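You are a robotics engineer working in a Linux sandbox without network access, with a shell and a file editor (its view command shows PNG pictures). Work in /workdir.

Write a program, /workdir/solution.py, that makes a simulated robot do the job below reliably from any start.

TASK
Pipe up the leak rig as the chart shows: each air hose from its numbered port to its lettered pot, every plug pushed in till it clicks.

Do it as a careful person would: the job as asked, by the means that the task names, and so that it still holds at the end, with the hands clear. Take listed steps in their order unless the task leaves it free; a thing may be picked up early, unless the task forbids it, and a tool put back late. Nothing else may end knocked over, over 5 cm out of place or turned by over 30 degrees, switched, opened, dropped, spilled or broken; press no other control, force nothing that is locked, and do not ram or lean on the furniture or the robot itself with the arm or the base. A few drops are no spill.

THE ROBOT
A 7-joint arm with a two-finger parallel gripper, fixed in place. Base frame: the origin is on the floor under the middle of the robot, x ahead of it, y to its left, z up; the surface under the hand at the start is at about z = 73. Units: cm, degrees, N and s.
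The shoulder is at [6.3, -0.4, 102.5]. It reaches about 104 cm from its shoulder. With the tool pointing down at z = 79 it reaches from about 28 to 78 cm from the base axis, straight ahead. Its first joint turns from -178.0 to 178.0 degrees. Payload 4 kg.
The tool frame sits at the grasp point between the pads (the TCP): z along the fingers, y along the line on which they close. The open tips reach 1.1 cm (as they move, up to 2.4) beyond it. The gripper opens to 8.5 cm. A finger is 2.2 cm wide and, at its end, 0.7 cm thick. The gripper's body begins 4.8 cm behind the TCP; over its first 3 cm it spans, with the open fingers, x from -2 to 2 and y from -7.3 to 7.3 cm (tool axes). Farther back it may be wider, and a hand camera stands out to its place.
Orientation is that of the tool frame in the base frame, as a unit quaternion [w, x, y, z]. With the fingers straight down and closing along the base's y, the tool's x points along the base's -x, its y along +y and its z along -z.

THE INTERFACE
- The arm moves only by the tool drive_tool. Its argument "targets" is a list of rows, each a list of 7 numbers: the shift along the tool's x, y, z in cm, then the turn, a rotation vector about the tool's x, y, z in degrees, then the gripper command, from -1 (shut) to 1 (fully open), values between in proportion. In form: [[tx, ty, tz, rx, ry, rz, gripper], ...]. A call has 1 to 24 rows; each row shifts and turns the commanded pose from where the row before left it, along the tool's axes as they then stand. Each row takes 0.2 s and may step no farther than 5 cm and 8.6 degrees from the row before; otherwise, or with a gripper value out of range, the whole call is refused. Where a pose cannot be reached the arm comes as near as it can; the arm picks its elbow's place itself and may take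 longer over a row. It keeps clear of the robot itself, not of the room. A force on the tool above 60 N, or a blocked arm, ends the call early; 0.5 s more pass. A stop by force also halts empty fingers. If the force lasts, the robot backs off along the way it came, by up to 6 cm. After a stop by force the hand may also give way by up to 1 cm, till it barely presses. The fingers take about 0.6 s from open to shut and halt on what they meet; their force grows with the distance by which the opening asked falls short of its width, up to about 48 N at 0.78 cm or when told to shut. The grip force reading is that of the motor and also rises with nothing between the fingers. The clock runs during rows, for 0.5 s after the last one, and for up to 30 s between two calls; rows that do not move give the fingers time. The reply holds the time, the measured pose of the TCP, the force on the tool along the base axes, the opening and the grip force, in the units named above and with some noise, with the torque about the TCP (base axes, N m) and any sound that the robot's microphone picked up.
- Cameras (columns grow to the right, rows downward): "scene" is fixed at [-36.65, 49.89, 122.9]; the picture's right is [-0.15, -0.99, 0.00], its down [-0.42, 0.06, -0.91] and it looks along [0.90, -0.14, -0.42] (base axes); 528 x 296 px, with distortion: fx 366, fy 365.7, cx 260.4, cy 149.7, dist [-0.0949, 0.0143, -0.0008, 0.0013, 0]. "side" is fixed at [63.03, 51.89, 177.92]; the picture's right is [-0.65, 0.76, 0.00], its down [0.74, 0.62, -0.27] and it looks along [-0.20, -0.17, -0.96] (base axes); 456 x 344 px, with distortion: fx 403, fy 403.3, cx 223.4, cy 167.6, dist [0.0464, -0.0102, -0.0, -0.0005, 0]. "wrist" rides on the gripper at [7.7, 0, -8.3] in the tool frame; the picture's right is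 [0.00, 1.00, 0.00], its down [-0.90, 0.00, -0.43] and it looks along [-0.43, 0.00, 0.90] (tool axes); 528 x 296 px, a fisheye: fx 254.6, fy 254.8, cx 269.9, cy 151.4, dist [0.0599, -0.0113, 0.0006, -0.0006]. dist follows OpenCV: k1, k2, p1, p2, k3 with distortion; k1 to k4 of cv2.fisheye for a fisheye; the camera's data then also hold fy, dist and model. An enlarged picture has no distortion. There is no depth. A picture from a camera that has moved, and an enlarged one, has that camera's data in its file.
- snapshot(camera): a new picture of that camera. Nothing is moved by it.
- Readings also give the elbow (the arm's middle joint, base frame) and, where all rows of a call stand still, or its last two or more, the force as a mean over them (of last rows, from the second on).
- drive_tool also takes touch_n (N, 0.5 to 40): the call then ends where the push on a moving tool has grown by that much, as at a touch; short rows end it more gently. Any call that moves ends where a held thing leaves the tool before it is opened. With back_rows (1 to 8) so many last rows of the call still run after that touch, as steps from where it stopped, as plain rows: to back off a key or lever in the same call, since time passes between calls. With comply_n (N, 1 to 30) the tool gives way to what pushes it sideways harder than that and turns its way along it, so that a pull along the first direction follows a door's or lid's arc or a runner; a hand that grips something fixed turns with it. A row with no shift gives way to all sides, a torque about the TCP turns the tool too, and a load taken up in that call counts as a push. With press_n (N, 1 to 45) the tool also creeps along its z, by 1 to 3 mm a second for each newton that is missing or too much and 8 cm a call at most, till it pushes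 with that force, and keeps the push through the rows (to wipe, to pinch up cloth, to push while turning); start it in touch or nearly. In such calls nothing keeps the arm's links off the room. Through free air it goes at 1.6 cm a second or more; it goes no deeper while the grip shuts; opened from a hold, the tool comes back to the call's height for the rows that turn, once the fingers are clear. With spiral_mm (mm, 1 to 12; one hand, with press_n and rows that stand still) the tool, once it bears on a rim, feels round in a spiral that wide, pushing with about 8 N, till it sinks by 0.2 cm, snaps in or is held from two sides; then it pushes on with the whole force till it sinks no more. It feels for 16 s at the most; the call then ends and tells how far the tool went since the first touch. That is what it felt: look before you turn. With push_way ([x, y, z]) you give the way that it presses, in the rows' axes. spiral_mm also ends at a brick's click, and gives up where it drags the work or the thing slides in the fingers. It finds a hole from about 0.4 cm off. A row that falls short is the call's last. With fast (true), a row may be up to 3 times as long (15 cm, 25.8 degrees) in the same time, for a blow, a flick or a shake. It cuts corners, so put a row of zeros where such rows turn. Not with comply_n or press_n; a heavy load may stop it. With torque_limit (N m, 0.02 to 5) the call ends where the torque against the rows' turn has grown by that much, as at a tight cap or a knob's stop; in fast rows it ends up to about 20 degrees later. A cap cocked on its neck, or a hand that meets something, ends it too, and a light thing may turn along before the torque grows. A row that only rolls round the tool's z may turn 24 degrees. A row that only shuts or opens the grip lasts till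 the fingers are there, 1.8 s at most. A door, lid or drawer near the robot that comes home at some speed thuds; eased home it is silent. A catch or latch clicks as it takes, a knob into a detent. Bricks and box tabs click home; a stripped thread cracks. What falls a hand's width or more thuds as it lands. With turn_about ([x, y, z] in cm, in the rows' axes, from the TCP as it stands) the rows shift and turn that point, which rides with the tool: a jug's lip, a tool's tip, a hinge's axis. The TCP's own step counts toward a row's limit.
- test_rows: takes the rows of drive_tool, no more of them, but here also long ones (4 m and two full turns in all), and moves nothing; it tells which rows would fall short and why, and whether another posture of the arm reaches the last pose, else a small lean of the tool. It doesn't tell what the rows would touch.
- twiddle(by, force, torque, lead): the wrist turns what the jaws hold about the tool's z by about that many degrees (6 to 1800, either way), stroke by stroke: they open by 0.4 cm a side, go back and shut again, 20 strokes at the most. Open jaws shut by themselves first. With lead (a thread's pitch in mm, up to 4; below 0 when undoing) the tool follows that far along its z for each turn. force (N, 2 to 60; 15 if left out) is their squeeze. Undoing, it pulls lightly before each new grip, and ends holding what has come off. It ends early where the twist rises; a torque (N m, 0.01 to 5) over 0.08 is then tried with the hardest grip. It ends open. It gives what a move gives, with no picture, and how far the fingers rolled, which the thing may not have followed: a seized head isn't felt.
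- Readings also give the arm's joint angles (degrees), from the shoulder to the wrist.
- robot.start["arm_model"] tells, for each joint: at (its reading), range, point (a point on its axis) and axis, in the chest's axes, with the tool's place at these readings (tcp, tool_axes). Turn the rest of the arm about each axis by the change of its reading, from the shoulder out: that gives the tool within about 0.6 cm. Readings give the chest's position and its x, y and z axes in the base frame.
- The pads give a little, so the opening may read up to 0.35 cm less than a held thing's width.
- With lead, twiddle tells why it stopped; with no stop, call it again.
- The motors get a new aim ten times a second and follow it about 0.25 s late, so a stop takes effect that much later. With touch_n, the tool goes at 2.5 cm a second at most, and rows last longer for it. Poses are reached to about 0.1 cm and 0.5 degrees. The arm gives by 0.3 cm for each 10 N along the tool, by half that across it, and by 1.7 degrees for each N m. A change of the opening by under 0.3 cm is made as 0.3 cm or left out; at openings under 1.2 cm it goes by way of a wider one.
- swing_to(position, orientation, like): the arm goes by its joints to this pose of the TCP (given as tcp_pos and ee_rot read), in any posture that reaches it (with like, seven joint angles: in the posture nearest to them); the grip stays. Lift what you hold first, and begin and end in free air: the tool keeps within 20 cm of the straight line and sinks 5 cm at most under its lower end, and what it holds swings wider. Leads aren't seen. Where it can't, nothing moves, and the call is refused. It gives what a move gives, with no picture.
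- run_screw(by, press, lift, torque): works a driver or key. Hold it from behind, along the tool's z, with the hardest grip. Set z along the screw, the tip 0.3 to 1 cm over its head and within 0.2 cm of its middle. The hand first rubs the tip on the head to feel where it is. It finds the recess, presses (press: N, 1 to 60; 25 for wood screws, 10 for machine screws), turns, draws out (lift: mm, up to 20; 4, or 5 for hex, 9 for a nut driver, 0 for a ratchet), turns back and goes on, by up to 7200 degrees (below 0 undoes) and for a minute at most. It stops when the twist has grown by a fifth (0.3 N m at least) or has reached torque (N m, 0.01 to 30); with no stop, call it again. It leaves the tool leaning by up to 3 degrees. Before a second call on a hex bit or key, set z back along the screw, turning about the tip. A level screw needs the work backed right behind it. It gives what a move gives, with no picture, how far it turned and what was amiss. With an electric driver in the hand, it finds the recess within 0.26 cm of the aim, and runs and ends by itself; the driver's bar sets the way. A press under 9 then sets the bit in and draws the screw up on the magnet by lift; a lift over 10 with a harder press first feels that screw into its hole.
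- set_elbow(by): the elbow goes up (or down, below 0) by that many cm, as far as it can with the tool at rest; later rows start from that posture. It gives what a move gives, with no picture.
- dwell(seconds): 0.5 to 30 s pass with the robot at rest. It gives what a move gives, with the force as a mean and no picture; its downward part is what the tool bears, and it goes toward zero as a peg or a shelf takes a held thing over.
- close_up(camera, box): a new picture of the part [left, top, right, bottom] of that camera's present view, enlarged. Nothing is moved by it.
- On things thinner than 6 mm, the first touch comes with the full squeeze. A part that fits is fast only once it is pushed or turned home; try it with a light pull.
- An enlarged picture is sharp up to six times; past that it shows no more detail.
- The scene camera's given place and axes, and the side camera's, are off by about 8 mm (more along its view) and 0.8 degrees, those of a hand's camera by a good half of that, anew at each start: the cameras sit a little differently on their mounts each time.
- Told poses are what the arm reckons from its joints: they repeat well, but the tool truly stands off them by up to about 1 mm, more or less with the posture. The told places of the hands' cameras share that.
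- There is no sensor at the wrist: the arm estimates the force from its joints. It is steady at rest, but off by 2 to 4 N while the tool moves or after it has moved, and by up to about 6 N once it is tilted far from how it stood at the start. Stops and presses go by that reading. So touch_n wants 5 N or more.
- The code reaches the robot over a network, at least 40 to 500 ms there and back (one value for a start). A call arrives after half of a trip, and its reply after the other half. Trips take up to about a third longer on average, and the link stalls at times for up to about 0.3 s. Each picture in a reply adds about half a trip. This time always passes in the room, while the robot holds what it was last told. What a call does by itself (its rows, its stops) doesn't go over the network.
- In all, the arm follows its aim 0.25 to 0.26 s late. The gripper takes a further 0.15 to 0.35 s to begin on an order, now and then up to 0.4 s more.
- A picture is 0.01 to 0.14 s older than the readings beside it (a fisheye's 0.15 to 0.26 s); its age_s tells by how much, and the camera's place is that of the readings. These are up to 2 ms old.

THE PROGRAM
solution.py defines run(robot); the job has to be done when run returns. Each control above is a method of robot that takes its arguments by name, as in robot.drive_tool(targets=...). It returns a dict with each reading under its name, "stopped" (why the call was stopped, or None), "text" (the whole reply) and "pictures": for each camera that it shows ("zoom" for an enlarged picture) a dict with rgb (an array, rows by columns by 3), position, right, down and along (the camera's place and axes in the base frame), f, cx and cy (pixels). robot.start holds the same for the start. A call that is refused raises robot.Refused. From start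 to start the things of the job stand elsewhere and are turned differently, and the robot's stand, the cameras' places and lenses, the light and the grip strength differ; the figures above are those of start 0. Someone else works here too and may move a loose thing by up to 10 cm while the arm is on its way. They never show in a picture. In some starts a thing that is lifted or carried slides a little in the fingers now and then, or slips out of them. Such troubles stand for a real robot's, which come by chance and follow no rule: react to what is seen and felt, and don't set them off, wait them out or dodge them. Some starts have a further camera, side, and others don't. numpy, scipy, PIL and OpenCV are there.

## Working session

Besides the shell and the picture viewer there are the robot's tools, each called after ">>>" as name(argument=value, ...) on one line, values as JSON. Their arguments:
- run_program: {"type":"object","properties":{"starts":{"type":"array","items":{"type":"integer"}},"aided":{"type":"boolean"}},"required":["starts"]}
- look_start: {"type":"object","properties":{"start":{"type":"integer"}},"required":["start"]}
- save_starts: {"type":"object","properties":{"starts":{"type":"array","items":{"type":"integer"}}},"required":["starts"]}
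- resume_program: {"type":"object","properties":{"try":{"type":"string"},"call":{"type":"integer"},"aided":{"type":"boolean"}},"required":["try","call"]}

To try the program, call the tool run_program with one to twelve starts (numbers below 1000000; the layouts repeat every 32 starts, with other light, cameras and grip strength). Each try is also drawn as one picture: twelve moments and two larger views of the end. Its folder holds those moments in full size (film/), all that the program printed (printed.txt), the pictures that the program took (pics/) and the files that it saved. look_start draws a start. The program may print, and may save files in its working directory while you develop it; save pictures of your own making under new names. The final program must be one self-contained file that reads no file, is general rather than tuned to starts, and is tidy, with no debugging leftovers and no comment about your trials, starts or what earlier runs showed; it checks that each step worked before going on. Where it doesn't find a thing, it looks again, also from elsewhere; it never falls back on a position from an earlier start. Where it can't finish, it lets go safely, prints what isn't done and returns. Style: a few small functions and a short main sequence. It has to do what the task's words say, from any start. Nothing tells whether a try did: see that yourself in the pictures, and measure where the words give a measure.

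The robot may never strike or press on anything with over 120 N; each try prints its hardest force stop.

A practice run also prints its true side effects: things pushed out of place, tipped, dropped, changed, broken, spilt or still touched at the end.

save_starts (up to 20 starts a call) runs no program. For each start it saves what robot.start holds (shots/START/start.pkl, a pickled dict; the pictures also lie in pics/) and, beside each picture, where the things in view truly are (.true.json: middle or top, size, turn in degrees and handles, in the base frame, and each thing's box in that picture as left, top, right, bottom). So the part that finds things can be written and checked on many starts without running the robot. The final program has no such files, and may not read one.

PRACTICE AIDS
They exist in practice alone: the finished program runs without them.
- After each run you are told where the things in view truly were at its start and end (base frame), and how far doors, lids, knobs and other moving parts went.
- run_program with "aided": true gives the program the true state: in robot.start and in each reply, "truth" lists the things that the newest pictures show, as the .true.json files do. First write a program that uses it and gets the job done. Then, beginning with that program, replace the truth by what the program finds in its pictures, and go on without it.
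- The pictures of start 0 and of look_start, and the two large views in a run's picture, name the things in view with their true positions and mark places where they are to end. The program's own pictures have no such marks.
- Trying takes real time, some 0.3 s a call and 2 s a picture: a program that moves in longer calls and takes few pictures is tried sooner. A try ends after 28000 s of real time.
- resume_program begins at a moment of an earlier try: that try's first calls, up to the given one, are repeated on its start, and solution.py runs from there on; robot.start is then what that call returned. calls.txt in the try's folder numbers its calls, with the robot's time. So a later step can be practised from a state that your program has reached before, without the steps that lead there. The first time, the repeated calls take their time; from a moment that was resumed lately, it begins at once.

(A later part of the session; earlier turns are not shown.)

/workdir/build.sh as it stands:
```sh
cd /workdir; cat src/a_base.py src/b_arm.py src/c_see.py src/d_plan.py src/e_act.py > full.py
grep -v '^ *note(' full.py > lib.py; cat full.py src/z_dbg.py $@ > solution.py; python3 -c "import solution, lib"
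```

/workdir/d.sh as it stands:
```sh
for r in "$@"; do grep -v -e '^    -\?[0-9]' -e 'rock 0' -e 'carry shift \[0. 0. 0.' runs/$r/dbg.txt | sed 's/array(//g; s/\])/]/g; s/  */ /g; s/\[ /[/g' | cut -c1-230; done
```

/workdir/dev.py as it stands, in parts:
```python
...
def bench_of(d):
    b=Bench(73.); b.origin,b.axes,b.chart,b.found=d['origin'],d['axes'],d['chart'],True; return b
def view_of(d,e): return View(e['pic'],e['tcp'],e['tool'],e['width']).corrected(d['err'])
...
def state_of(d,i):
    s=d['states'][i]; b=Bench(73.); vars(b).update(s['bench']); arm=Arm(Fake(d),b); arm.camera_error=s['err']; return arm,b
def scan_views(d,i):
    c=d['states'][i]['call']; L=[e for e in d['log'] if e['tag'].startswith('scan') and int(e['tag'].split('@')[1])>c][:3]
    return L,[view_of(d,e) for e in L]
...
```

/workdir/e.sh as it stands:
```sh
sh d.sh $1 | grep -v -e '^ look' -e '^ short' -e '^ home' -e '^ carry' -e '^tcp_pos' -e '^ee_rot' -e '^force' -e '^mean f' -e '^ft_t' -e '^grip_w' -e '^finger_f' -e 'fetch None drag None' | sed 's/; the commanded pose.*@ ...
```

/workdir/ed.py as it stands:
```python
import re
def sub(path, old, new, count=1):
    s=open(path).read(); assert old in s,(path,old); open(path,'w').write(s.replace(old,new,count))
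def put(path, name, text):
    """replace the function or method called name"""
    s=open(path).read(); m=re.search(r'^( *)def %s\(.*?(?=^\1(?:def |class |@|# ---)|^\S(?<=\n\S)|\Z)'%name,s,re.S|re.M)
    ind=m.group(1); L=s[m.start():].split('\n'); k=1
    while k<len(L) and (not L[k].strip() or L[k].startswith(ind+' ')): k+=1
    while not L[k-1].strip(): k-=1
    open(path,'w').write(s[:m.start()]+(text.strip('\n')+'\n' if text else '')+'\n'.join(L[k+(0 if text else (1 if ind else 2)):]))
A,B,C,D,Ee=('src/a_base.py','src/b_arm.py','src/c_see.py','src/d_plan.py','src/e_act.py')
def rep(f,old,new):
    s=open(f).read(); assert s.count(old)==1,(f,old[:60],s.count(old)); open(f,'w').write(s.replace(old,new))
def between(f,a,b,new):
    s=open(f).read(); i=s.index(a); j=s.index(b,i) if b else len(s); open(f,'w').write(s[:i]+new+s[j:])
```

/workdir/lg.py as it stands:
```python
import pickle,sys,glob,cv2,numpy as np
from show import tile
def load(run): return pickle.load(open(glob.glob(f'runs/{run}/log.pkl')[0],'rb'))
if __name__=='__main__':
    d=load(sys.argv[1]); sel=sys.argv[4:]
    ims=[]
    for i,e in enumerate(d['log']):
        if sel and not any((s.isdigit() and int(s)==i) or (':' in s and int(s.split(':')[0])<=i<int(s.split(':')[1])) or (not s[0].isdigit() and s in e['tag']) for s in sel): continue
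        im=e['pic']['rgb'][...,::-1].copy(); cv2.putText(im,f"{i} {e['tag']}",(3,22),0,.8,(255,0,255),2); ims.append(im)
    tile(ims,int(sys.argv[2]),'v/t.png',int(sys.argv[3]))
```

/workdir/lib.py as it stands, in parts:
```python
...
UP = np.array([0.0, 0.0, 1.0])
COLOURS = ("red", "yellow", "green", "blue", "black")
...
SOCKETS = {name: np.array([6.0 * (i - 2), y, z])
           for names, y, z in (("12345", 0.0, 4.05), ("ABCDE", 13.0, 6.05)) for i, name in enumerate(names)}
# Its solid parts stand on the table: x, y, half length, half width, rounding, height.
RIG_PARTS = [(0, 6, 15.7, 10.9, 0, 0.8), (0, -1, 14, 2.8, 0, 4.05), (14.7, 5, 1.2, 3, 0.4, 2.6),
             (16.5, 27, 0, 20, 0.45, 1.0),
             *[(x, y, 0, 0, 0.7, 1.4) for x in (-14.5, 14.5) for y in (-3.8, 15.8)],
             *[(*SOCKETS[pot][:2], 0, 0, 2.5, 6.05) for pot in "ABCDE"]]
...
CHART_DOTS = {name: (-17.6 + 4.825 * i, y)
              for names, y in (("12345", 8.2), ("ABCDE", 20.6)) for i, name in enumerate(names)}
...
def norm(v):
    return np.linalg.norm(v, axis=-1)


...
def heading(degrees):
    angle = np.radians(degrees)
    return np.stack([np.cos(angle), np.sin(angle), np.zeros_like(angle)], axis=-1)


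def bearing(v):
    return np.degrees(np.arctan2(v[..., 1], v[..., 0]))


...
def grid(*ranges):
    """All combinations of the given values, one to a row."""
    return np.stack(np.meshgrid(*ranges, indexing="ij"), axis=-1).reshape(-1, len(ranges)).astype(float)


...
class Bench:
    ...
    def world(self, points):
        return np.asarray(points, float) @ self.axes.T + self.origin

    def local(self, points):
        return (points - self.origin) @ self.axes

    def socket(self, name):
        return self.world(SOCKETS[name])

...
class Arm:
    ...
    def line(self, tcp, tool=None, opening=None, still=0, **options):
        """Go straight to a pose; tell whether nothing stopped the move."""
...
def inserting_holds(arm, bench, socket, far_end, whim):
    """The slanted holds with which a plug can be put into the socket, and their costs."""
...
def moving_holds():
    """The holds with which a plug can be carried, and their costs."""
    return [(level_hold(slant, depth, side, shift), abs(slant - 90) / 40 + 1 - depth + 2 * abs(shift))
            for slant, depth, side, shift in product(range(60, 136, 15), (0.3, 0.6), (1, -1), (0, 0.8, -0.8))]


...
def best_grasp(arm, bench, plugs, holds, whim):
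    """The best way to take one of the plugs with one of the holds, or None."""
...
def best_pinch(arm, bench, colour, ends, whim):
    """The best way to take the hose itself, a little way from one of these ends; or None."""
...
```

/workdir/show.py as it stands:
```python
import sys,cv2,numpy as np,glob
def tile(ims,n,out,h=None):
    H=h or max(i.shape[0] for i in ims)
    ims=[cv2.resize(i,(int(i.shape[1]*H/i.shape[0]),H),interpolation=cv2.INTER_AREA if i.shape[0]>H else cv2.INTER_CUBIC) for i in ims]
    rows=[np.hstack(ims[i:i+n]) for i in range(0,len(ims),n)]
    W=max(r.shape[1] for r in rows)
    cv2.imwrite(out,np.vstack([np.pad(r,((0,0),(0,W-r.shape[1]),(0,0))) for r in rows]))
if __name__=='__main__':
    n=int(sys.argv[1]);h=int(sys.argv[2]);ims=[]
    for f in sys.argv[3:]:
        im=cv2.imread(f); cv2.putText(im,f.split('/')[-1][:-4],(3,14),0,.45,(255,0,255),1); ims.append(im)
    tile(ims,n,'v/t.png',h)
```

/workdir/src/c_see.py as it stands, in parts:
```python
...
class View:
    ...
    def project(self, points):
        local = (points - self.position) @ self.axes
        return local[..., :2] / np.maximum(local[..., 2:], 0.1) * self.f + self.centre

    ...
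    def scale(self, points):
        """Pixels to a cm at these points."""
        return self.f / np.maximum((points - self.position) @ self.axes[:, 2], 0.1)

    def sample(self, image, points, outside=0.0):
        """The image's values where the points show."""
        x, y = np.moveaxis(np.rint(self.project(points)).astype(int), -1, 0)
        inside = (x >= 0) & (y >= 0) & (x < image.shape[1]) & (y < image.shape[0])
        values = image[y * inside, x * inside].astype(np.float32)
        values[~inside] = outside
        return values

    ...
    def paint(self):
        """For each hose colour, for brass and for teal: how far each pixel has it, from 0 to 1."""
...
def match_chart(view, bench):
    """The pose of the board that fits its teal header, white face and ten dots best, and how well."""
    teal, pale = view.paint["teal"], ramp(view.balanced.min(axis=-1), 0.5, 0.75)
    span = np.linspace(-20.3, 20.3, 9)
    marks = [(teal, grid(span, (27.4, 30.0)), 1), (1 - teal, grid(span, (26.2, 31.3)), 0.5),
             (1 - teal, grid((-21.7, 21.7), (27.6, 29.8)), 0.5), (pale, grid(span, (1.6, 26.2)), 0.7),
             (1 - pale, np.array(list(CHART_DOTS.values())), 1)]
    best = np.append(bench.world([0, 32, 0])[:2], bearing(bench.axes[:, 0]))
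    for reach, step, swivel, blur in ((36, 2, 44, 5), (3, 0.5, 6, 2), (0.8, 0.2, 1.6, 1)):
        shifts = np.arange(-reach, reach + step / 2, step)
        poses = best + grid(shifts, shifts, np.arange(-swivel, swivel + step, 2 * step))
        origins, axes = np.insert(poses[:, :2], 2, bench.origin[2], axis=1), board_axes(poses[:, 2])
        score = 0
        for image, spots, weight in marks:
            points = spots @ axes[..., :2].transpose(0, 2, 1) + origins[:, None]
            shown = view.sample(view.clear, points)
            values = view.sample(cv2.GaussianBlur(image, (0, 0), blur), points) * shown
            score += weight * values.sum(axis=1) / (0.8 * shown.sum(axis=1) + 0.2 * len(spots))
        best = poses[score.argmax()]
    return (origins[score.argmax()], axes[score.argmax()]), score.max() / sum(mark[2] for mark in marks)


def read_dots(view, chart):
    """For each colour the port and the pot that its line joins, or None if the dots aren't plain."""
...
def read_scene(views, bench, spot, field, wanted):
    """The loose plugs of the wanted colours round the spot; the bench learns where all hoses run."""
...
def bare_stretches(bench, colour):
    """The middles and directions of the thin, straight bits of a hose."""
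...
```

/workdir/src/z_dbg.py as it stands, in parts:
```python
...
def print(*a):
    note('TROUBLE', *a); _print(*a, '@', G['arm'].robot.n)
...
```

```bash
cd /workdir && for s in 1012 1017 1020 1015; do echo "#### $s"; sh e.sh 031_start$s | awk '/== state 1 /{p=1} /^black 5/{p=0} p' | head -42; done
```

```text
#### 1012
== state 1 call 139 t=260 real=265
yellow 2 [([17.52, 9.14, 1.14], [0.42, -0.83, -0.36], 1.0)] None
 fetch (-135, 2.0, -0.37, [0., -1.], 0.3, 13.0, [-1., 74., 0., 80., -82., 72., 129.]) drag (-110, 2.6, -0.57, [0.8, -0.6], 0.8, 3.1, [7., 74., 0., 55., -60., 76., 86.])
 lay at [19.98 5.21 0.75] [0.87 -0.49 0. ] 3.6782657304813973 [15.42 52.74 0.01 73.47 -24.33 56.13 103.68]
== state 2 call 175 t=322 real=342
yellow 2 [([17.42, 8.13, 1.16], [0.54, -0.74, -0.4 ], 1.0)] None
TROUBLE yellow hose, socket 2: the yellow plug can't be reached
== state 3 call 192 t=355 real=370
yellow 2 [([17.38, 8.1 , 1.12], [0.54, -0.74, -0.41], 1.0)] None
TROUBLE yellow hose, socket 2: the yellow plug can't be reached
== state 4 call 207 t=384 real=393
yellow 2 [([17.37, 8.09, 1.13], [0.53, -0.74, -0.41], 1.0)] None
TROUBLE yellow hose, socket 2: the yellow plug can't be reached
== state 5 call 224 t=418 real=420
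yellow 2 [([17.39, 8.12, 1.23], [0.54, -0.74, -0.4 ], 1.0)] None
 fetch (-120, 2.0, -0.37, [0.5, -0.9], 0.8, 7.6, [2., 72., 0., 66., -60., 74., 112.]) drag None
 lay at [25.22 2.29 0.75] [0.51 -0.86 0. ] 2.7002771107280608 [5.07 47.34 0. 91.98 -45.9 39.52 105.81]
== state 6 call 266 t=486 real=495
yellow 2 [([17.1 , 9.36, 1.32], [0.56, -0.67, -0.49], 1.0)] None
TROUBLE yellow hose, socket 2: the yellow plug can't be reached
== state 7 call 281 t=513 real=517
yellow 2 [([17.05, 9.26, 1.37], [0.55, -0.67, -0.49], 1.0)] None
 fetch (-120, 2.0, -0.35, [0.5, -0.9], 0.8, 15.9, [2., 77., 0., 58., -61., 81., 113.]) drag None
 lay at [25.22 2.29 0.75] [0.97 -0.24 0. ] 3.6718433699468638 [5.98 60.43 0.02 60.01 -26.86 73.77 124.9 ]
== state 8 call 323 t=579 real=596
yellow 2 [([17.09, 10.05, 1.44], [0.6 , -0.61, -0.51], 1.0)] None
 fetch (-120, 2.6, -0.34, [0.5, -0.9], 0.8, 11.6, [3., 82., 0., 46., -59., 88., 110.]) drag None
 lay at [25.22 2.29 0.75] [0.72 -0.7 0. ] 3.3270356345957803 [3.11 51.71 0.01 82.57 -41.03 51.85 114.62]
== state 9 call 375 t=661 real=685
#### 1017
== state 1 call 137 t=274 real=281
yellow 2 [([17.54, 9.35, 1.07], [0.46, -0.8 , -0.39], 1.0)] None
 fetch (60, 2.6, 0.37, [0., -1.], 0.9, 8.7, [25., 75., 0., 29., -6., 97., -118.]) drag (-110, 2.0, -0.57, [0.8, -0.6], 0.8, 3.8, [-3., 73., -16., 63., -45., 69., 87.])
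TROUBLE yellow hose, socket 2: the fingers closed to 0.0 cm instead of 0.44
== state 2 call 161 t=325 real=322
yellow 2 [([17.57, 9.35, 1.06], [0.5 , -0.78, -0.37], 1.0)] None
 fetch (-105, 2.0, -0.37, [-0., -1.], 0.7, 9.8, [6., 65., 0., 69., -46., 68., 99.]) drag (-110, 2.6, -0.7, [0.3, -0.9], 0.5, 6.3, [2., 89., -15., 30., -49., 95., 74.])
 lay at [26.31 4.54 0.75] [0.92 -0.38 0. ] 1.1042525996313244 [9.51 52.58 0. 73.06 -17.96 59.27 112.87]
== state 3 call 203 t=397 real=402
yellow 2 [([17.17, 10.32, 1.35], [0.52, -0.71, -0.48], 1.0)] (50, 2.0, 0.01, [0.2, -1. ], 1.0, 8.1, [33., 61., 0., 59., 9., 68., -135.])
 lean [-0.97 0.26 0. ] far end [6. 13. 6.05] [75. 61. 0. 66. 33. 93. 34.] 0.8
 rock 5
 heard snap @ 259
== state 4 call 278 t=535 real=554
#### 1020
== state 1 call 145 t=257 real=274
yellow 2 [([17.53, 9.67, 1.03], [0.48, -0.79, -0.39], 1.0)] None
 fetch (60, 2.0, 0.23, [0.1, -1. ], 1.0, 9.6, [35., 75., 16., 28., -18., 93., -124.]) drag (-110, 2.0, -0.57, [0.8, -0.6], 0.8, 3.7, [11., 74., 0., 56., -60., 77., 88.])
TROUBLE yellow hose, socket 2: the fingers closed to 0.0 cm instead of 0.44
== state 2 call 169 t=303 real=316
yellow 2 [([17.6 , 9.72, 1.08], [0.53, -0.76, -0.37], 1.0)] None
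 fetch (-75, 2.6, -0.37, [0.1, -1. ], 0.9, 7.8, [25., 75., 0., 31., -17., 91., 65.]) drag None
 lay at [26.27 4.46 0.75] [0.92 -0.39 0. ] 3.458161701384991 [32.96 55.16 0. 67.04 17.87 61.97 70.5 ]
== state 3 call 212 t=370 real=396
yellow 2 [([17.13, 11.31, 1.3 ], [0.62, -0.62, -0.48], 1.0)] (58, 3.4, 0.01, [0.1, -1. ], 1.0, 8.4, [36., 63., 0., 54., 3., 66., -126.])
 lean [-1. -0.08 0. ] far end [6. 13. 6.05] [84. 67. 0. 61. 46. 94. 40.] 1.0
 rock 5
 rock -5
 rock 10
 heard snap @ 341
== state 4 call 360 t=578 real=662
#### 1015
== state 1 call 144 t=254 real=271
yellow 2 [([17.53, 9.92, 1.11], [0.47, -0.8 , -0.37], 1.0)] None
 fetch (-75, 2.6, -0.12, [0.1, -1. ], 1.0, 5.6, [30., 68., -0., 43., -11., 70., 52.]) drag None
 lay at [26.35 4.63 0.75] [0.92 -0.38 0. ] 5.935591462311079 [34.56 62.7 0. 50.56 16.75 71. 71.85]
== state 2 call 186 t=316 real=352
yellow 2 [([17.1 , 11.45, 1.41], [0.61, -0.62, -0.49], 1.0)] (58, 3.4, 0.01, [0., -1.], 1.0, 7.7, [36., 72., 0., 33., 2., 77., -127.])
 lean [-0.97 -0.26 0. ] far end [6. 13. 6.05] [83. 66. 0. 63. 52. 86. 46.] 1.4
 heard snap @ 246
== state 3 call 265 t=451 real=508
```

```bash
cd /workdir && cat > dbgp.py <<'E'
from dev import *
ims=[]
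for a in sys.argv[1:]:
    r,i=a.split(':'); i=int(i); d=load(r); arm,b=state_of(d,i); col,sock,anchor,go=d['states'][i]['args']
    L,V=scan_views(d,i); arm.q=L[-1]['q']; last=b.last_seen[col]; spot=(2*last+b.socket(anchor))/3+2*UP
    P=read_scene(V,b,spot,18,[col]); whim=heading(137.*go)*np.clip(go-1,0,3)
    g=best_pinch(arm,b,col,[p.centre for p in P],whim); print(a,[(b.local(p.centre),p.axis@b.axes) for p in P], g and (b.local(g.plug.centre),g.plug.axis@b.axes,g.hold, g.tool.T@b.axes))
    row=[]
    for v in V:
        im=np.ascontiguousarray(v.rgb[...,::-1].astype(np.uint8)); c=P[0].centre+2*UP; s=v.scale(c); x,y=v.project(c); k=400/(18*s)
        M=np.array([[k,0,200-k*x],[0,k,200-k*y]]); im=cv2.warpAffine(im,M,(400,400)); pr=lambda p:tuple((v.project(p)*k+M[:,2]).astype(int).tolist())
        for p in b.hoses[col]: cv2.circle(im,pr(p),0,(255,0,255),-1)
        for m,ax in bare_stretches(b,col): cv2.line(im,pr(m-.5*ax),pr(m+.5*ax),(0,0,0),1)
        if g: cv2.line(im,pr(g.plug.centre-g.plug.axis),pr(g.plug.centre+g.plug.axis),(0,0,255),2)
        row.append(im)
    ims.append(np.hstack(row))
cv2.imwrite('v/sv.png',np.vstack(ims))
E
python3 dbgp.py 031_start1019:1 031_start1017:1 031_start1020:1
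```

```text
031_start1019:1 [(array([17.5 ,  8.04,  1.04]), array([ 0.42, -0.83, -0.36]))] (array([15.95, 11.38,  2.82]), array([ 0.3 , -0.86, -0.41]), Hold(centre=array([ 0.14, -0.  ,  2.53]), axis=array([-0.94, -0.  ,  0.34])), array([[-0.46,  0.88,  0.1 ],
       [ 0.81,  0.46, -0.36],
       [-0.37, -0.08, -0.93]]))
031_start1017:1 [(array([17.54,  9.35,  1.07]), array([ 0.46, -0.8 , -0.39]))] (array([15.73, 13.01,  2.96]), array([ 0.29, -0.86, -0.42]), Hold(centre=array([-0.61,  0.  ,  2.36]), axis=array([-0.94, -0.  , -0.34])), array([[-0.03,  0.77,  0.64],
       [ 0.66,  0.5 , -0.57],
       [-0.75,  0.4 , -0.52]]))
031_start1020:1 [(array([17.53,  9.67,  1.03]), array([ 0.48, -0.79, -0.39]))] (array([15.67, 13.05,  2.85]), array([ 0.34, -0.84, -0.42]), Hold(centre=array([-0.61,  0.  ,  2.36]), axis=array([-0.94, -0.  , -0.34])), array([[-0.08,  0.76,  0.64],
       [ 0.63,  0.54, -0.57],
       [-0.77,  0.36, -0.52]]))
```

View /workdir/v/sv.png

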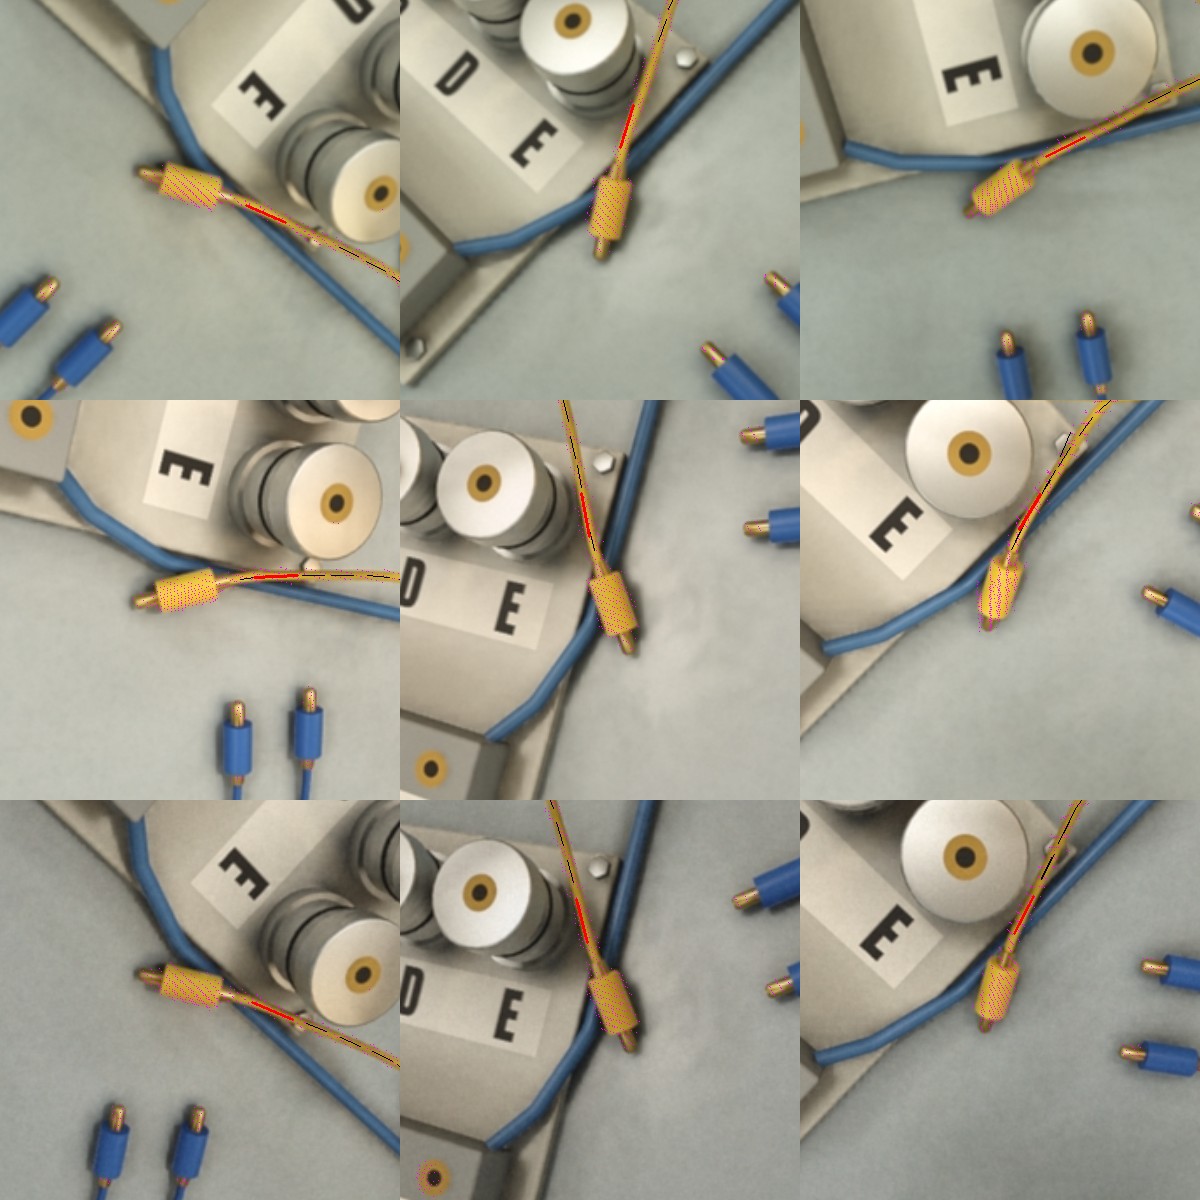

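```bash
cd /workdir && cat > pipe.py <<'E'
from dev import *
for r in sys.argv[1:]:
    d=load(r); b=bench_of(d); V=[view_of(d,e) for e in d['log'] if e['tag'].startswith('measure')][:7]+scan_views(d,0)[1]
    out=[]
    for v0 in (0.5,1,2,3,4,5,6,7,8,9,10,12,15,18):
        g=grid(np.arange(13,19,.05),(v0,),np.arange(0,4,.05)); w=b.world(g); s=0; n=0
        for v in V:
            m=(v.paint['blue']>.3).astype(np.uint8); dt=cv2.distanceTransform(m,cv2.DIST_L2,5)-cv2.distanceTransform(1-m,cv2.DIST_L2,5)
            vis=v.sample(v.clear,w); s=s+vis*np.clip(v.sample(dt,w)/v.scale(w),-.1,1); n=n+vis
        sc=s/np.maximum(n,3); k=sc>sc.max()-.04; out.append(f"v{v0}:({g[k,0].mean():.1f},{g[k,2].mean():.1f},r{sc.max():.2f})")
    print(r,' '.join(out))
E
python3 pipe.py 031_start1017 031_start1020 031_start1019 031_start1009
```

```text
031_start1017 v0.5:(16.0,2.0,r-0.10) v1:(16.0,2.0,r-0.07) v2:(13.7,2.0,r0.12) v3:(14.3,1.8,r0.38) v4:(15.0,1.4,r0.38) v5:(15.3,1.2,r0.39) v6:(15.6,1.0,r0.38) v7:(16.0,0.8,r0.37) v8:(16.2,0.7,r0.38) v9:(16.3,0.7,r0.39) v10:(16.4,0.6,r0.38) v12:(16.4,0.6,r0.21) v15:(15.3,3.5,r-0.03) v18:(16.2,0.8,r0.28)
031_start1020 v0.5:(16.0,2.0,r-0.07) v1:(15.1,3.8,r-0.02) v2:(13.8,2.0,r0.15) v3:(14.3,1.7,r0.38) v4:(15.0,1.4,r0.39) v5:(15.3,1.2,r0.39) v6:(15.7,1.0,r0.39) v7:(16.0,0.7,r0.38) v8:(16.3,0.6,r0.38) v9:(16.3,0.6,r0.38) v10:(16.4,0.6,r0.39) v12:(16.4,0.7,r0.23) v15:(16.5,0.2,r0.02) v18:(16.3,0.6,r0.30)
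031_start1019 v0.5:(16.0,2.0,r-0.07) v1:(14.6,3.5,r-0.05) v2:(13.7,2.0,r0.13) v3:(14.4,1.7,r0.35) v4:(15.0,1.4,r0.36) v5:(15.4,1.2,r0.38) v6:(15.7,1.0,r0.38) v7:(16.0,0.8,r0.36) v8:(16.3,0.7,r0.36) v9:(16.3,0.7,r0.37) v10:(16.3,0.7,r0.36) v12:(16.4,0.7,r0.22) v15:(16.4,1.0,r0.03) v18:(16.3,0.6,r0.31)
031_start1009 v0.5:(16.0,2.0,r-0.10) v1:(16.0,2.0,r-0.07) v2:(13.8,1.8,r0.09) v3:(14.3,1.8,r0.38) v4:(14.9,1.5,r0.39) v5:(15.3,1.3,r0.39) v6:(15.6,1.1,r0.39) v7:(15.9,0.9,r0.39) v8:(16.2,0.8,r0.38) v9:(16.4,0.6,r0.39) v10:(16.4,0.6,r0.38) v12:(16.4,0.6,r0.23) v15:(18.9,3.9,r0.02) v18:(16.2,0.8,r0.28)
```

```bash
cd /workdir && cat > land2.py <<'E'
import re,sys,glob,numpy as np
from lib import SOCKETS
np.set_printoptions(precision=1,suppress=True)
rows={}
def vecs(s): return [np.array(x.split(','),float) for x in re.findall(r'\[([^\[\]]*,[^\[\]]*,[^\[\]]*)\]',s) if x.count(',')==2]
for f in sorted(sum([glob.glob(f'runs/{p}*/dbg.txt') for p in sys.argv[1:]],[])):
    T=open(f).read().replace('array(','').split('== state')[1:]
    for a,b in zip(T,T[1:]):
        ha,hb=[re.search(r'^(red|yellow|green|blue|black) (.) \[(.*)',x,re.M) for x in (a,b)]
        m=re.search(r'lean \[([^\]]*)\] far end \[([^\]]*)\]',a)
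        if not(ha and m) or 'heard snap' not in a or abs(float(m[2].split()[2])-.75)>.01: continue
        lean=np.array(m[1].split(),float); far=np.array(m[2].split(),float); S=SOCKETS[ha[2]]
        P=vecs(ha[3]); ang=lambda v:np.degrees(np.arctan2(v[1],v[0]))
        q=vecs(hb[3]) if hb and hb[1]==ha[1] else []
        side='?'
        if len(P)>=4: side=f"{np.cross(P[1],P[2]-P[0])[2]:+.0f}"
        rows.setdefault(ha[1]+ha[2],[]).append((round(ang(lean)),round(ang(far-S)),side,f"{q[0]} a{ang(q[1]):.0f}" if q else 'none',f.split('/')[1][-7:]))
for k,v in rows.items():
    print(k)
    for x in sorted(v): print('   ',*x)
E
python3 land2.py 029 030 031 | awk '/^yellow|^blue/{p=1} /^black|^red|^green/{p=0} p'
```

```text
yellowD
    -175 -31 -4 [17.5  8.   1. ] a-63 art1019
    -175 -30 +4 [20.8  5.6  0.8] a-64 art1008
    -175 -30 +4 [24.2  6.7  1.1] a-48 _start5
    -175 -30 -4 [17.6 12.3  1.2] a-48 _start5
    -175 -23 +4 [17.5  9.7  1. ] a-59 art1020
    -165 -22 +4 [17.5  9.9  1.1] a-60 art1015
    -165 -22 -4 [18.7 11.2  1. ] a-49 art1013
    -164 -30 +4 [17.6  9.5  1.1] a-59 art1016
    -155 -38 +4 [17.7 12.   1.1] a-43 _start9
    -145 -22 -4 [17.7 10.2  1.2] a-49 start10
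    -135 -38 ? [17.2  6.4  1. ] a-81 _start9
    -135 -30 ? [23.3  3.2  0.8] a-53 _start2
    -125 -22 -16 none start14
    -15 150 -4 [-10.5  18.2   1. ] a-143 start14
    144 -31 -4 [19.8  7.6  1. ] a-57 _start1
    155 -22 -4 [25.4  8.9  1. ] a-42 art1009
    164 -30 -4 [17.5  7.5  1.1] a-69 art1011
    165 -23 +4 [17.5  9.3  1.1] a-60 art1017
    175 -38 +4 [17.3  6.7  1. ] a-72 art1022
    175 -30 -4 [17.5  8.6  1.1] a-65 art1023
    175 -22 -4 [18.6  9.9  1.1] a-54 _start3
    176 -29 +4 [17.5  9.1  1.1] a-63 art1012
blueE
    -155 0 ? [24.8 18.9  0.8] a69 _start3
    -145 -53 ? [18.5 -0.2  0.7] a-99 _start1
    -106 -16 +4 [18.   9.5  0.9] a-50 art1019
    -106 -15 -4 [17.8  9.9  1. ] a-60 _start9
    -105 -22 +8 [17.7  9.6  1.1] a-58 _start5
    -105 -15 +5 [17.9 12.8  1.1] a-23 _start5
    -104 -37 -9 [25.4 12.8  0.9] a-40 art1012
    -85 0 +11 [18.2 11.9  1. ] a-30 art1013
    -85 15 +12 [18.  14.2  1.1] a-13 art1017
    -85 15 ? [17.8 14.7  1.2] a-11 art1015
    -75 -22 +4 [18.1  8.   1.1] a-55 start10
    -75 -15 -8 [21.1 17.1  1. ] a-24 start14
    -55 -7 -8 [18.5  9.8  1. ] a-43 art1016
    -55 22 +10 [17.9 14.7  1.1] a-2 art1020
    -15 -15 +4 [20.7  6.3  1.7] a27 _start9
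    -5 -30 +4 [17.9 12.1  1. ] a19 art1008
    -5 -30 -4 [17.4 10.1  1.7] a44 art1023
    5 -38 -4 [21.8 -0.3  1.4] a-10 art1011
    125 -22 +5 [25.6 16.6  0.9] a58 art1009
    155 -37 +4 [28.8 17.   0.8] a48 _start2
```

```bash
cd /workdir && cat > feas2.py <<'E'
from dev import *
import re, lib
def show(g): return g and (round(float(np.degrees(np.arctan2(*g.hold.axis[::2])))), g.opening, round(float(g.tool[2, 1]), 2), round(float(g.cost), 1))
for a in sys.argv[1:]:
    r,i=a.split(':'); i=int(i); d=load(r); arm,b=state_of(d,i); col,sock,anchor,go=d['states'][i]['args']
    L,V=scan_views(d,i); arm.q=L[-1]['q']; last=b.last_seen[col]; spot=(2*last+b.socket(anchor))/3+2*UP; b.tried=[]
    P=read_scene(V,b,spot,18,[col]); whim=np.zeros(3); t=time.time()
    g=best_grasp(arm,b,P,inserting_holds(arm,b,sock,b.socket(anchor),whim),whim)
    print(a,b.local(P[0].centre),'ins',show(g),'fetch',show(best_grasp(arm,b,P,moving_holds(),whim)),'drag',show(best_pinch(arm,b,col,[p.centre for p in P],whim)),round(time.time()-t))
E
S="031_start1012:1 031_start1012:2 031_start1012:6 031_start1012:8 031_start1019:1 031_start1019:4 031_start1017:1 031_start1020:1 031_start1015:1 031_start1022:1 031_start1011:1"
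python3 feas2.py $S
python3 - <<'E'
from ed import *
rep(A,"""RIG_PARTS = [(0, 6, 15.7, 10.9, 0, 0.8), (0, -1, 14, 2.8, 0, 4.05), (14.7, 5, 1.2, 3, 0.4, 2.6),
             (16.5, 27, 0, 20, 0.45, 1.0),
""","""RIG_PARTS = [(0, 6, 15.7, 10.9, 0, 0.8), (0, -1, 14, 2.8, 0, 4.05), (16.4, 27.5, 0, 20, 0.45, 1.05),
             *[(x, y, 0.25, 0.6, 0.45, top)
               for x, y, top in ((13.9, 2.2, 2.5), (14.7, 3.5, 2.15), (15.3, 5, 1.8), (15.9, 6.5, 1.4))],
""")
E
sh build.sh; echo; python3 feas2.py $S
```

```text
031_start1012:1 [17.52  9.14  1.14] ins None fetch (-135, 2.0, -0.37, 13.0) drag (-110, 2.6, -0.57, 3.1) 1
031_start1012:2 [17.42  8.13  1.16] ins None fetch None drag None 1
031_start1012:6 [17.1   9.36  1.32] ins None fetch None drag None 1
031_start1012:8 [17.09 10.05  1.44] ins None fetch (-60, 2.0, -0.11, 6.3) drag None 1
031_start1019:1 [17.5   8.04  1.04] ins None fetch None drag (-70, 3.4, -0.36, 1.8) 1
031_start1019:4 [17.54  8.72  1.03] ins None fetch (-120, 2.0, -0.36, 14.1) drag None 1
031_start1017:1 [17.54  9.35  1.07] ins None fetch (60, 2.6, 0.37, 8.7) drag (-110, 2.0, -0.57, 3.8) 1
031_start1020:1 [17.53  9.67  1.03] ins None fetch (60, 2.0, 0.23, 9.6) drag (-110, 2.0, -0.57, 3.7) 1
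031_start1015:1 [17.53  9.92  1.11] ins None fetch (-75, 2.6, -0.12, 5.6) drag None 2
031_start1022:1 [17.33  6.66  1.03] ins None fetch None drag (-90, 2.6, -0.24, 0.9) 2
031_start1011:1 [17.47  7.46  1.06] ins None fetch None drag (90, 2.6, 0.24, 1.2) 2

031_start1012:1 [17.52  9.14  1.14] ins (58, 3.4, 0.12, 6.2) fetch (-90, 3.4, -0.01, 4.2) drag (-110, 2.6, -0.57, 3.1) 2
031_start1012:2 [17.42  8.13  1.16] ins (58, 3.4, 0.23, 8.1) fetch (-75, 3.4, -0.12, 4.9) drag None 1
031_start1012:6 [17.1   9.36  1.32] ins (50, 3.4, 0.01, 3.7) fetch (-75, 3.4, -0.01, 4.2) drag None 2
031_start1012:8 [17.09 10.05  1.44] ins (50, 3.4, 0.11, 4.0) fetch (-90, 3.4, -0.01, 3.8) drag None 2
031_start1019:1 [17.5   8.04  1.04] ins (58, 3.4, 0.23, 7.2) fetch (60, 2.6, 0.01, 5.6) drag (-70, 3.4, -0.36, 1.8) 2
031_start1019:4 [17.54  8.72  1.03] ins (58, 3.4, 0.23, 8.2) fetch (-75, 2.0, -0.01, 6.0) drag None 1
031_start1017:1 [17.54  9.35  1.07] ins (58, 3.4, 0.23, 5.4) fetch (-90, 3.4, -0.12, 4.1) drag (-110, 2.0, -0.57, 3.8) 2
031_start1020:1 [17.53  9.67  1.03] ins (58, 3.4, 0.12, 6.4) fetch (60, 3.4, 0.12, 4.4) drag (-110, 2.0, -0.57, 3.7) 2
031_start1015:1 [17.53  9.92  1.11] ins (66, 3.4, 0.12, 6.9) fetch (-90, 3.4, -0.12, 4.3) drag (-110, 2.0, -0.57, 4.7) 2
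031_start1022:1 [17.33  6.66  1.03] ins None fetch (60, 3.4, 0.23, 7.0) drag (-90, 2.6, -0.01, 0.4) 2
031_start1011:1 [17.47  7.46  1.06] ins (50, 3.4, 0.37, 6.7) fetch (60, 3.4, 0.12, 4.7) drag (90, 2.6, 0.24, 1.2) 2
```

```bash
cd /workdir && cat > dbgc.py <<'E'
from dev import *
d=load(sys.argv[1]); b=bench_of(d); ims=[]
for e in d['log']:
    if 'chart' in e['tag']:
        v=view_of(d,e); ch,sc=match_chart(v,b); dots = ch[0] + np.array(list(CHART_DOTS.values())) @ ch[1][:, :2].T
        around = dots[:, None] + grid(*[(-0.3, 0, 0.3)] * 2) @ ch[1][:, :2].T
        sh=np.array([v.sample(v.paint[c] * v.clear, around).mean(axis=1) for c in COLOURS])
        print(e['tag'],round(sc,2),b.local(ch[0]),round(float(bearing(ch[1][:,0]@b.axes))),bool(read_dots(v,ch)),sh.argmax(0),sh.max(0).round(1))
        im=np.ascontiguousarray(v.rgb[...,::-1].astype(np.uint8))
        for x,y in v.project(dots).astype(int): cv2.circle(im,(int(x),int(y)),4,(255,0,255),1)
        for x,y in v.project(ch[0]+grid((-21,21),(0,30.6))@ch[1][:,:2].T).astype(int): cv2.circle(im,(int(x),int(y)),6,(0,0,255),2)
        ims.append(cv2.resize(im,(400,400),interpolation=cv2.INTER_AREA))
ims=ims[:6]+ims[-2:]
cv2.imwrite('v/sv.png',np.vstack([np.hstack(ims[:4]),np.hstack(ims[4:])]))
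E
python3 dbgc.py 031_start1016
```

```text
find_chart@11 0.88 [-13.39  24.84   0.  ] -14 False [1 2 3 4 3 0 4 1 3 1] [1.  1.  1.  1.  0.9 1.  1.  1.  1.  0.3]
read_chart@46 0.9 [-13.53  24.7    0.  ] -13 False [1 2 3 4 3 0 4 1 3 1] [0.9 0.7 0.9 0.9 0.7 0.9 0.9 1.  1.  0.5]
read_chart@49 0.9 [-13.46  24.63   0.  ] -13 False [1 2 3 4 3 0 4 1 3 1] [0.6 0.7 0.7 0.7 0.6 0.9 0.7 1.  1.  0.7]
read_chart@52 0.9 [-13.39  24.84   0.  ] -12 False [1 2 3 4 3 0 4 1 3 1] [0.7 0.7 0.8 1.  1.  0.8 0.9 1.  1.  0.3]
read_chart@58 0.89 [-13.25  24.7    0.  ] -13 False [1 2 3 4 3 0 4 1 3 1] [0.6 0.7 0.8 0.9 1.  0.8 0.8 1.  1.  0.5]
read_chart@62 0.9 [-13.39  24.84   0.  ] -13 False [1 2 3 4 3 0 4 1 3 1] [0.9 0.8 0.9 1.  0.8 0.9 0.9 1.  1.  0.5]
find_chart@74 0.89 [-13.53  24.7    0.  ] -14 False [1 2 3 4 3 0 4 1 3 1] [1.  1.  0.9 0.8 0.7 1.  1.  1.  1.  0.6]
read_chart@110 0.9 [-13.39  24.56   0.  ] -13 False [1 2 3 4 3 0 4 1 3 1] [0.7 0.7 0.7 0.7 0.7 1.  0.8 1.  1.  0.7]
read_chart@113 0.9 [-13.53  24.7    0.  ] -14 False [1 2 3 4 3 0 4 1 3 1] [0.7 0.6 0.7 0.7 0.7 0.9 0.9 1.  1.  0.7]
read_chart@116 0.9 [-13.53  24.7    0.  ] -13 False [1 2 3 4 3 0 4 1 3 1] [0.7 0.6 0.7 0.9 0.8 0.8 0.8 1.  1.  0.4]
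read_chart@120 0.9 [-13.25  24.7    0.  ] -13 False [1 2 3 4 3 0 4 1 3 1] [0.8 0.7 0.8 0.9 0.8 0.9 0.9 1.  1.  0.5]
read_chart@124 0.91 [-13.46  24.77   0.  ] -13 False [1 2 3 4 3 0 4 1 3 1] [0.6 0.6 0.7 0.9 0.7 0.8 0.8 1.  1.  0.7]
find_chart@136 0.89 [-13.46  24.77   0.  ] -15 False [1 2 3 4 3 0 4 1 3 1] [1.  1.  0.9 0.9 0.7 1.  1.  1.  1.  0.6]
read_chart@172 0.9 [-13.25  24.7    0.  ] -13 False [1 2 3 4 3 0 4 1 3 1] [0.7 0.7 0.7 0.9 1.  0.8 1.  1.  1.  0.4]
read_chart@175 0.9 [-13.25  24.98   0.  ] -12 False [1 2 3 4 3 0 4 1 3 1] [0.7 0.7 1.  1.  1.  0.8 0.9 1.  1.  0.3]
read_chart@178 1.0 [-18.06  26.22   0.  ] -14 True [0 1 2 3 4 2 0 4 1 3] [1. 1. 1. 1. 1. 1. 1. 1. 1. 1.]
```

View /workdir/v/sv.png

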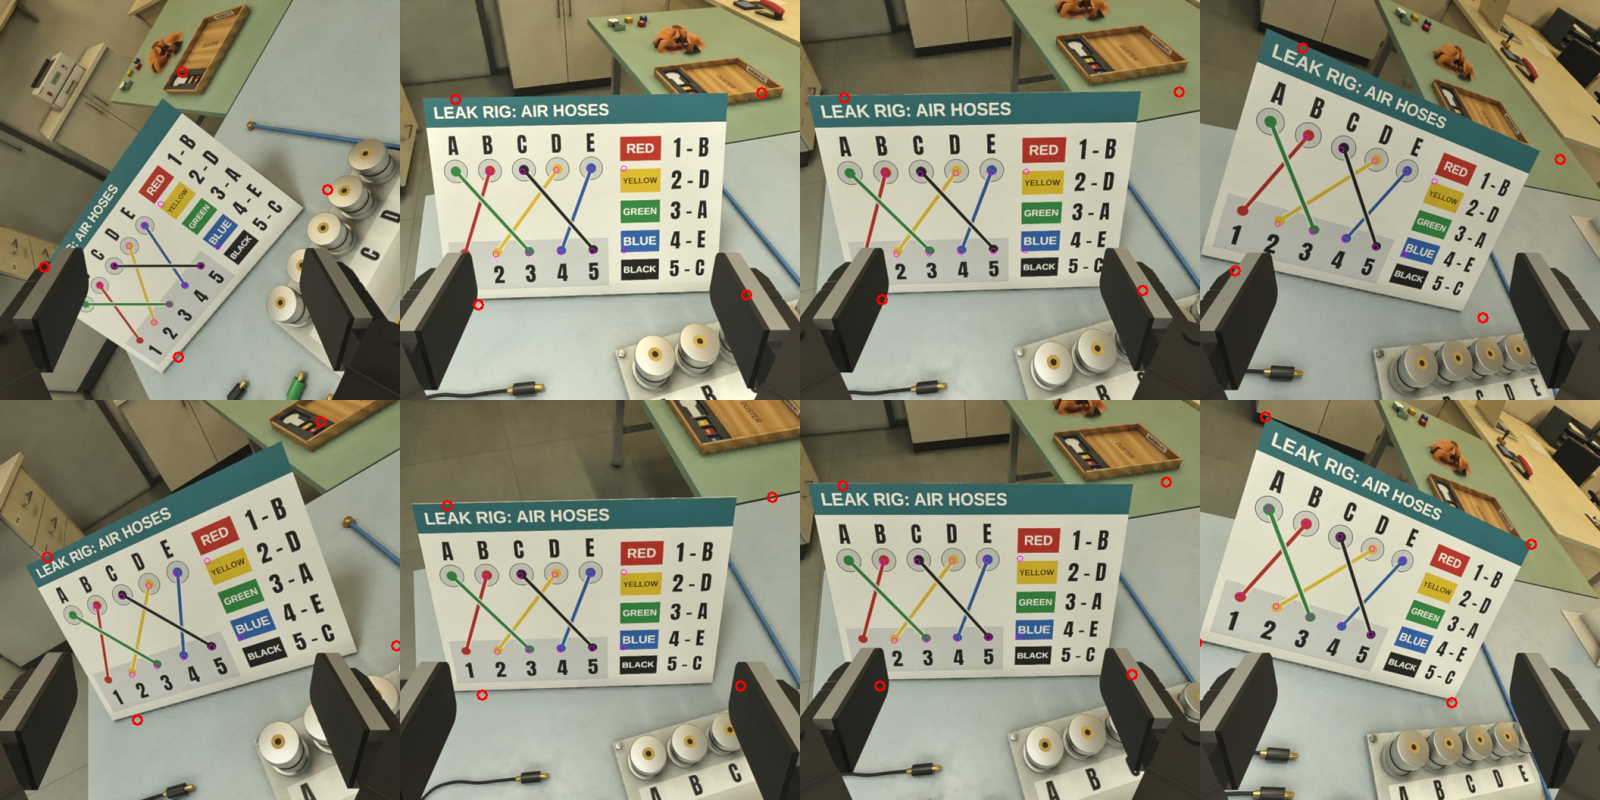

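```bash
cd /workdir && python3 - <<'E'
from ed import *
rep(C,"((36, 2, 44, 5), (3, 0.5, 6, 2), (0.8, 0.2, 1.6, 1))","((36, 2, 44, 5), (8, 0.5, 8, 2), (0.8, 0.2, 1.6, 1))")
E
sh build.sh; cat > chk_chart.py <<'E'
from dev import *
for f in sorted(glob.glob('runs/03[01]*/log.pkl')):
    r=f.split('/')[1]; d=load(r); b=bench_of(d); out=[]
    for e in [e for e in d['log'] if 'chart' in e['tag']][:7]:
        v=view_of(d,e); ch,sc=match_chart(v,b); out.append(f"{e['tag'][0]}{sc:.2f}{'+' if read_dots(v,ch) else '-'}({norm(ch[0]-d['chart'][0]):.1f})")
    print(r,*out)
E
time python3 chk_chart.py; for s in 1015 1019; do sh e.sh 031_start$s | grep -A16 '^green A' | head -22; done
```

```text
030_start1 f1.00+(0.2) r1.00+(0.0)
030_start10 f1.00+(0.4) r1.00+(0.0)
030_start14 f1.00+(0.2) r1.00+(0.0)
030_start3 f1.00+(0.2) r1.00+(0.0)
030_start5 f0.96+(0.3) r1.00+(0.0)
030_start9 f0.99-(0.0) r1.00+(0.0)
031_start1008 f0.96+(0.3) r1.00+(0.0)
031_start1009 f1.00+(0.1) r1.00+(0.0)
031_start1011 f1.00+(0.0) r1.00+(0.1)
031_start1012 f0.94+(0.4) r1.00+(0.0)
031_start1013 f0.95+(0.3) r1.00+(0.0)
031_start1015 f1.00+(0.1) r1.00+(0.0)
031_start1016 f0.93-(0.0) r0.99-(0.0) r0.99-(0.0) r1.00+(0.0) r1.00+(0.4) r1.00+(0.3) f0.93+(0.2)
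031_start1017 f0.96+(0.2) r1.00+(0.0)
031_start1019 f0.96+(0.0) r1.00+(0.0)
031_start1020 f0.96+(0.2) r1.00+(0.0)
031_start1022 f0.95+(0.2) r1.00+(0.0)
031_start1023 f1.00+(0.2) r1.00+(0.0)
green A [([-21.15, 5.63, 0.78], [1. , -0.09, 0. ], 1.0), ([-20.76, 9.99, 0.77], [1. , -0.09, -0. ], 0.99)] None
 fetch (-90, 3.4, -0.0, [-0., -1.], 1.0, 0.7, [68., 68., -0., 45., -0., 67., 62.]) drag None
 lay at [36. -3. 0.75] [0.97 -0.26 0. ] 1.9638602625882262 [23.52 56.08 17.95 65.31 -16.96 61.03 115.12]
== state 11 call 740 t=1201 real=1422
green A [([31.61, 8.51, 0.79], [0.85, 0.52, -0. ], 1.0), ([35.91, -3.1 , 0.87], [0.99, -0.05, -0.1 ], 1.0)] (35, 3.4, 0.0, [0.8, -0.6], 1.0, 2.4, [39., 63., 0., 82., 66., 56., -137.])
 lean [0.91 -0.42 0. ] far end [-33.82 15.82 0.75] [36. 56. -18. 65. -23. 47. -101.] 1.0
 heard snap @ 803
== state 12 call 808 t=1304 real=1546
TROUBLE green hose, socket 3: no loose plug shows
== state 13 call 836 t=1358 real=1587
TROUBLE green hose, socket 3: no loose plug shows
== state 14 call 861 t=1402 real=1623
green 3 [] None
 fetch None drag (70, 3.4, -0.01, [0.3, -0.9], 1.0, 0.5, [65., 68., -0., 48., -5., 44., 12.])
 lay at [-25.84 4.97 0.75] [-0.86 -0.5 0. ] 6.572935201677793 [62.34 71.97 0. 30.44 -19.67 82.6 106.08]
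== state 15 call 907 t=1480 real=1717
green 3 [([-33.15, 6.15, 1.09], [-0.88, -0.27, -0.38], 0.98)] (35, 3.4, 0.12, [0.5, -0.8], 1.0, 1.0, [62., 73., -0., 41., -36., 66., 110.])
 lean [0.97 0.26 0. ] far end [-12. 13. 6.05] [40. 59. 17. 61. -45. 86. -45.] 1.2
 heard snap @ 960
== state 16 call 977 t=1588 real=1869
blue E [([25.87, 11.58, 0.8 ], [-0.91, -0.42, -0. ], 1.0), ([24.01, 15.58, 0.8 ], [-0.91, -0.42, -0. ], 1.0)] None
green A [([-20.6 , 4.82, 0.76], [0.86, 0.5 , 0. ], 0.98), ([-22.77, 8.54, 0.76], [0.88, 0.48, 0.01], 0.97)] (35, 3.4, -0.01, [0.8, -0.6], 1.0, 2.1, [97., 81., 0., 39., 50., 88., -126.])
 lean [0.96 -0.27 0. ] far end [-33.78 16.1 0.75] [48. 52. -0. 71. -43. 54. -83.] 1.4
 heard snap @ 826
== state 25 call 831 t=1624 real=1625
TROUBLE green hose, socket 3: no loose plug shows
== state 26 call 860 t=1688 real=1670
TROUBLE green hose, socket 3: no loose plug shows
== state 27 call 887 t=1746 real=1715
green 3 [] None
 fetch None drag (70, 3.4, -0.01, [0.3, -1. ], 1.0, 0.6, [72., 66., -0., 49., 2., 49., -8.])
 lay at [-26.85 7.03 0.75] [-0.93 -0.37 0. ] 4.595421192697857 [67.99 66.53 -0. 42.89 -21.12 71.63 96.4 ]
== state 28 call 933 t=1840 real=1818
green 3 [([-32.68, 6.21, 1.03], [-0.87, -0.31, -0.39], 0.9)] (35, 3.4, 0.0, [0.5, -0.9], 1.0, 0.9, [68., 73., -0., 42., -34., 68., 101.])
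 lean [-0.43 -0.9 0. ] far end [-12. 13. 6.05] [73. 35. 0. 117. 82. 28. 52.] 0.5
 heard snap @ 986
== state 29 call 1003 t=1967 real=1949
blue E [([27.15, 10.53, 0.72], [-1. , 0.05, -0.01], 1.0), ([27.23, 6.29, 0.73], [-1. , 0.06, -0.01], 1.0)] (42, 3.4, -0.0, [0.7, -0.7], 1.0, 3.1, [5., 83., -15., 31., -25., 94., 125.])
real	0m18.043s
user	0m16.751s
sys	0m1.273s
```

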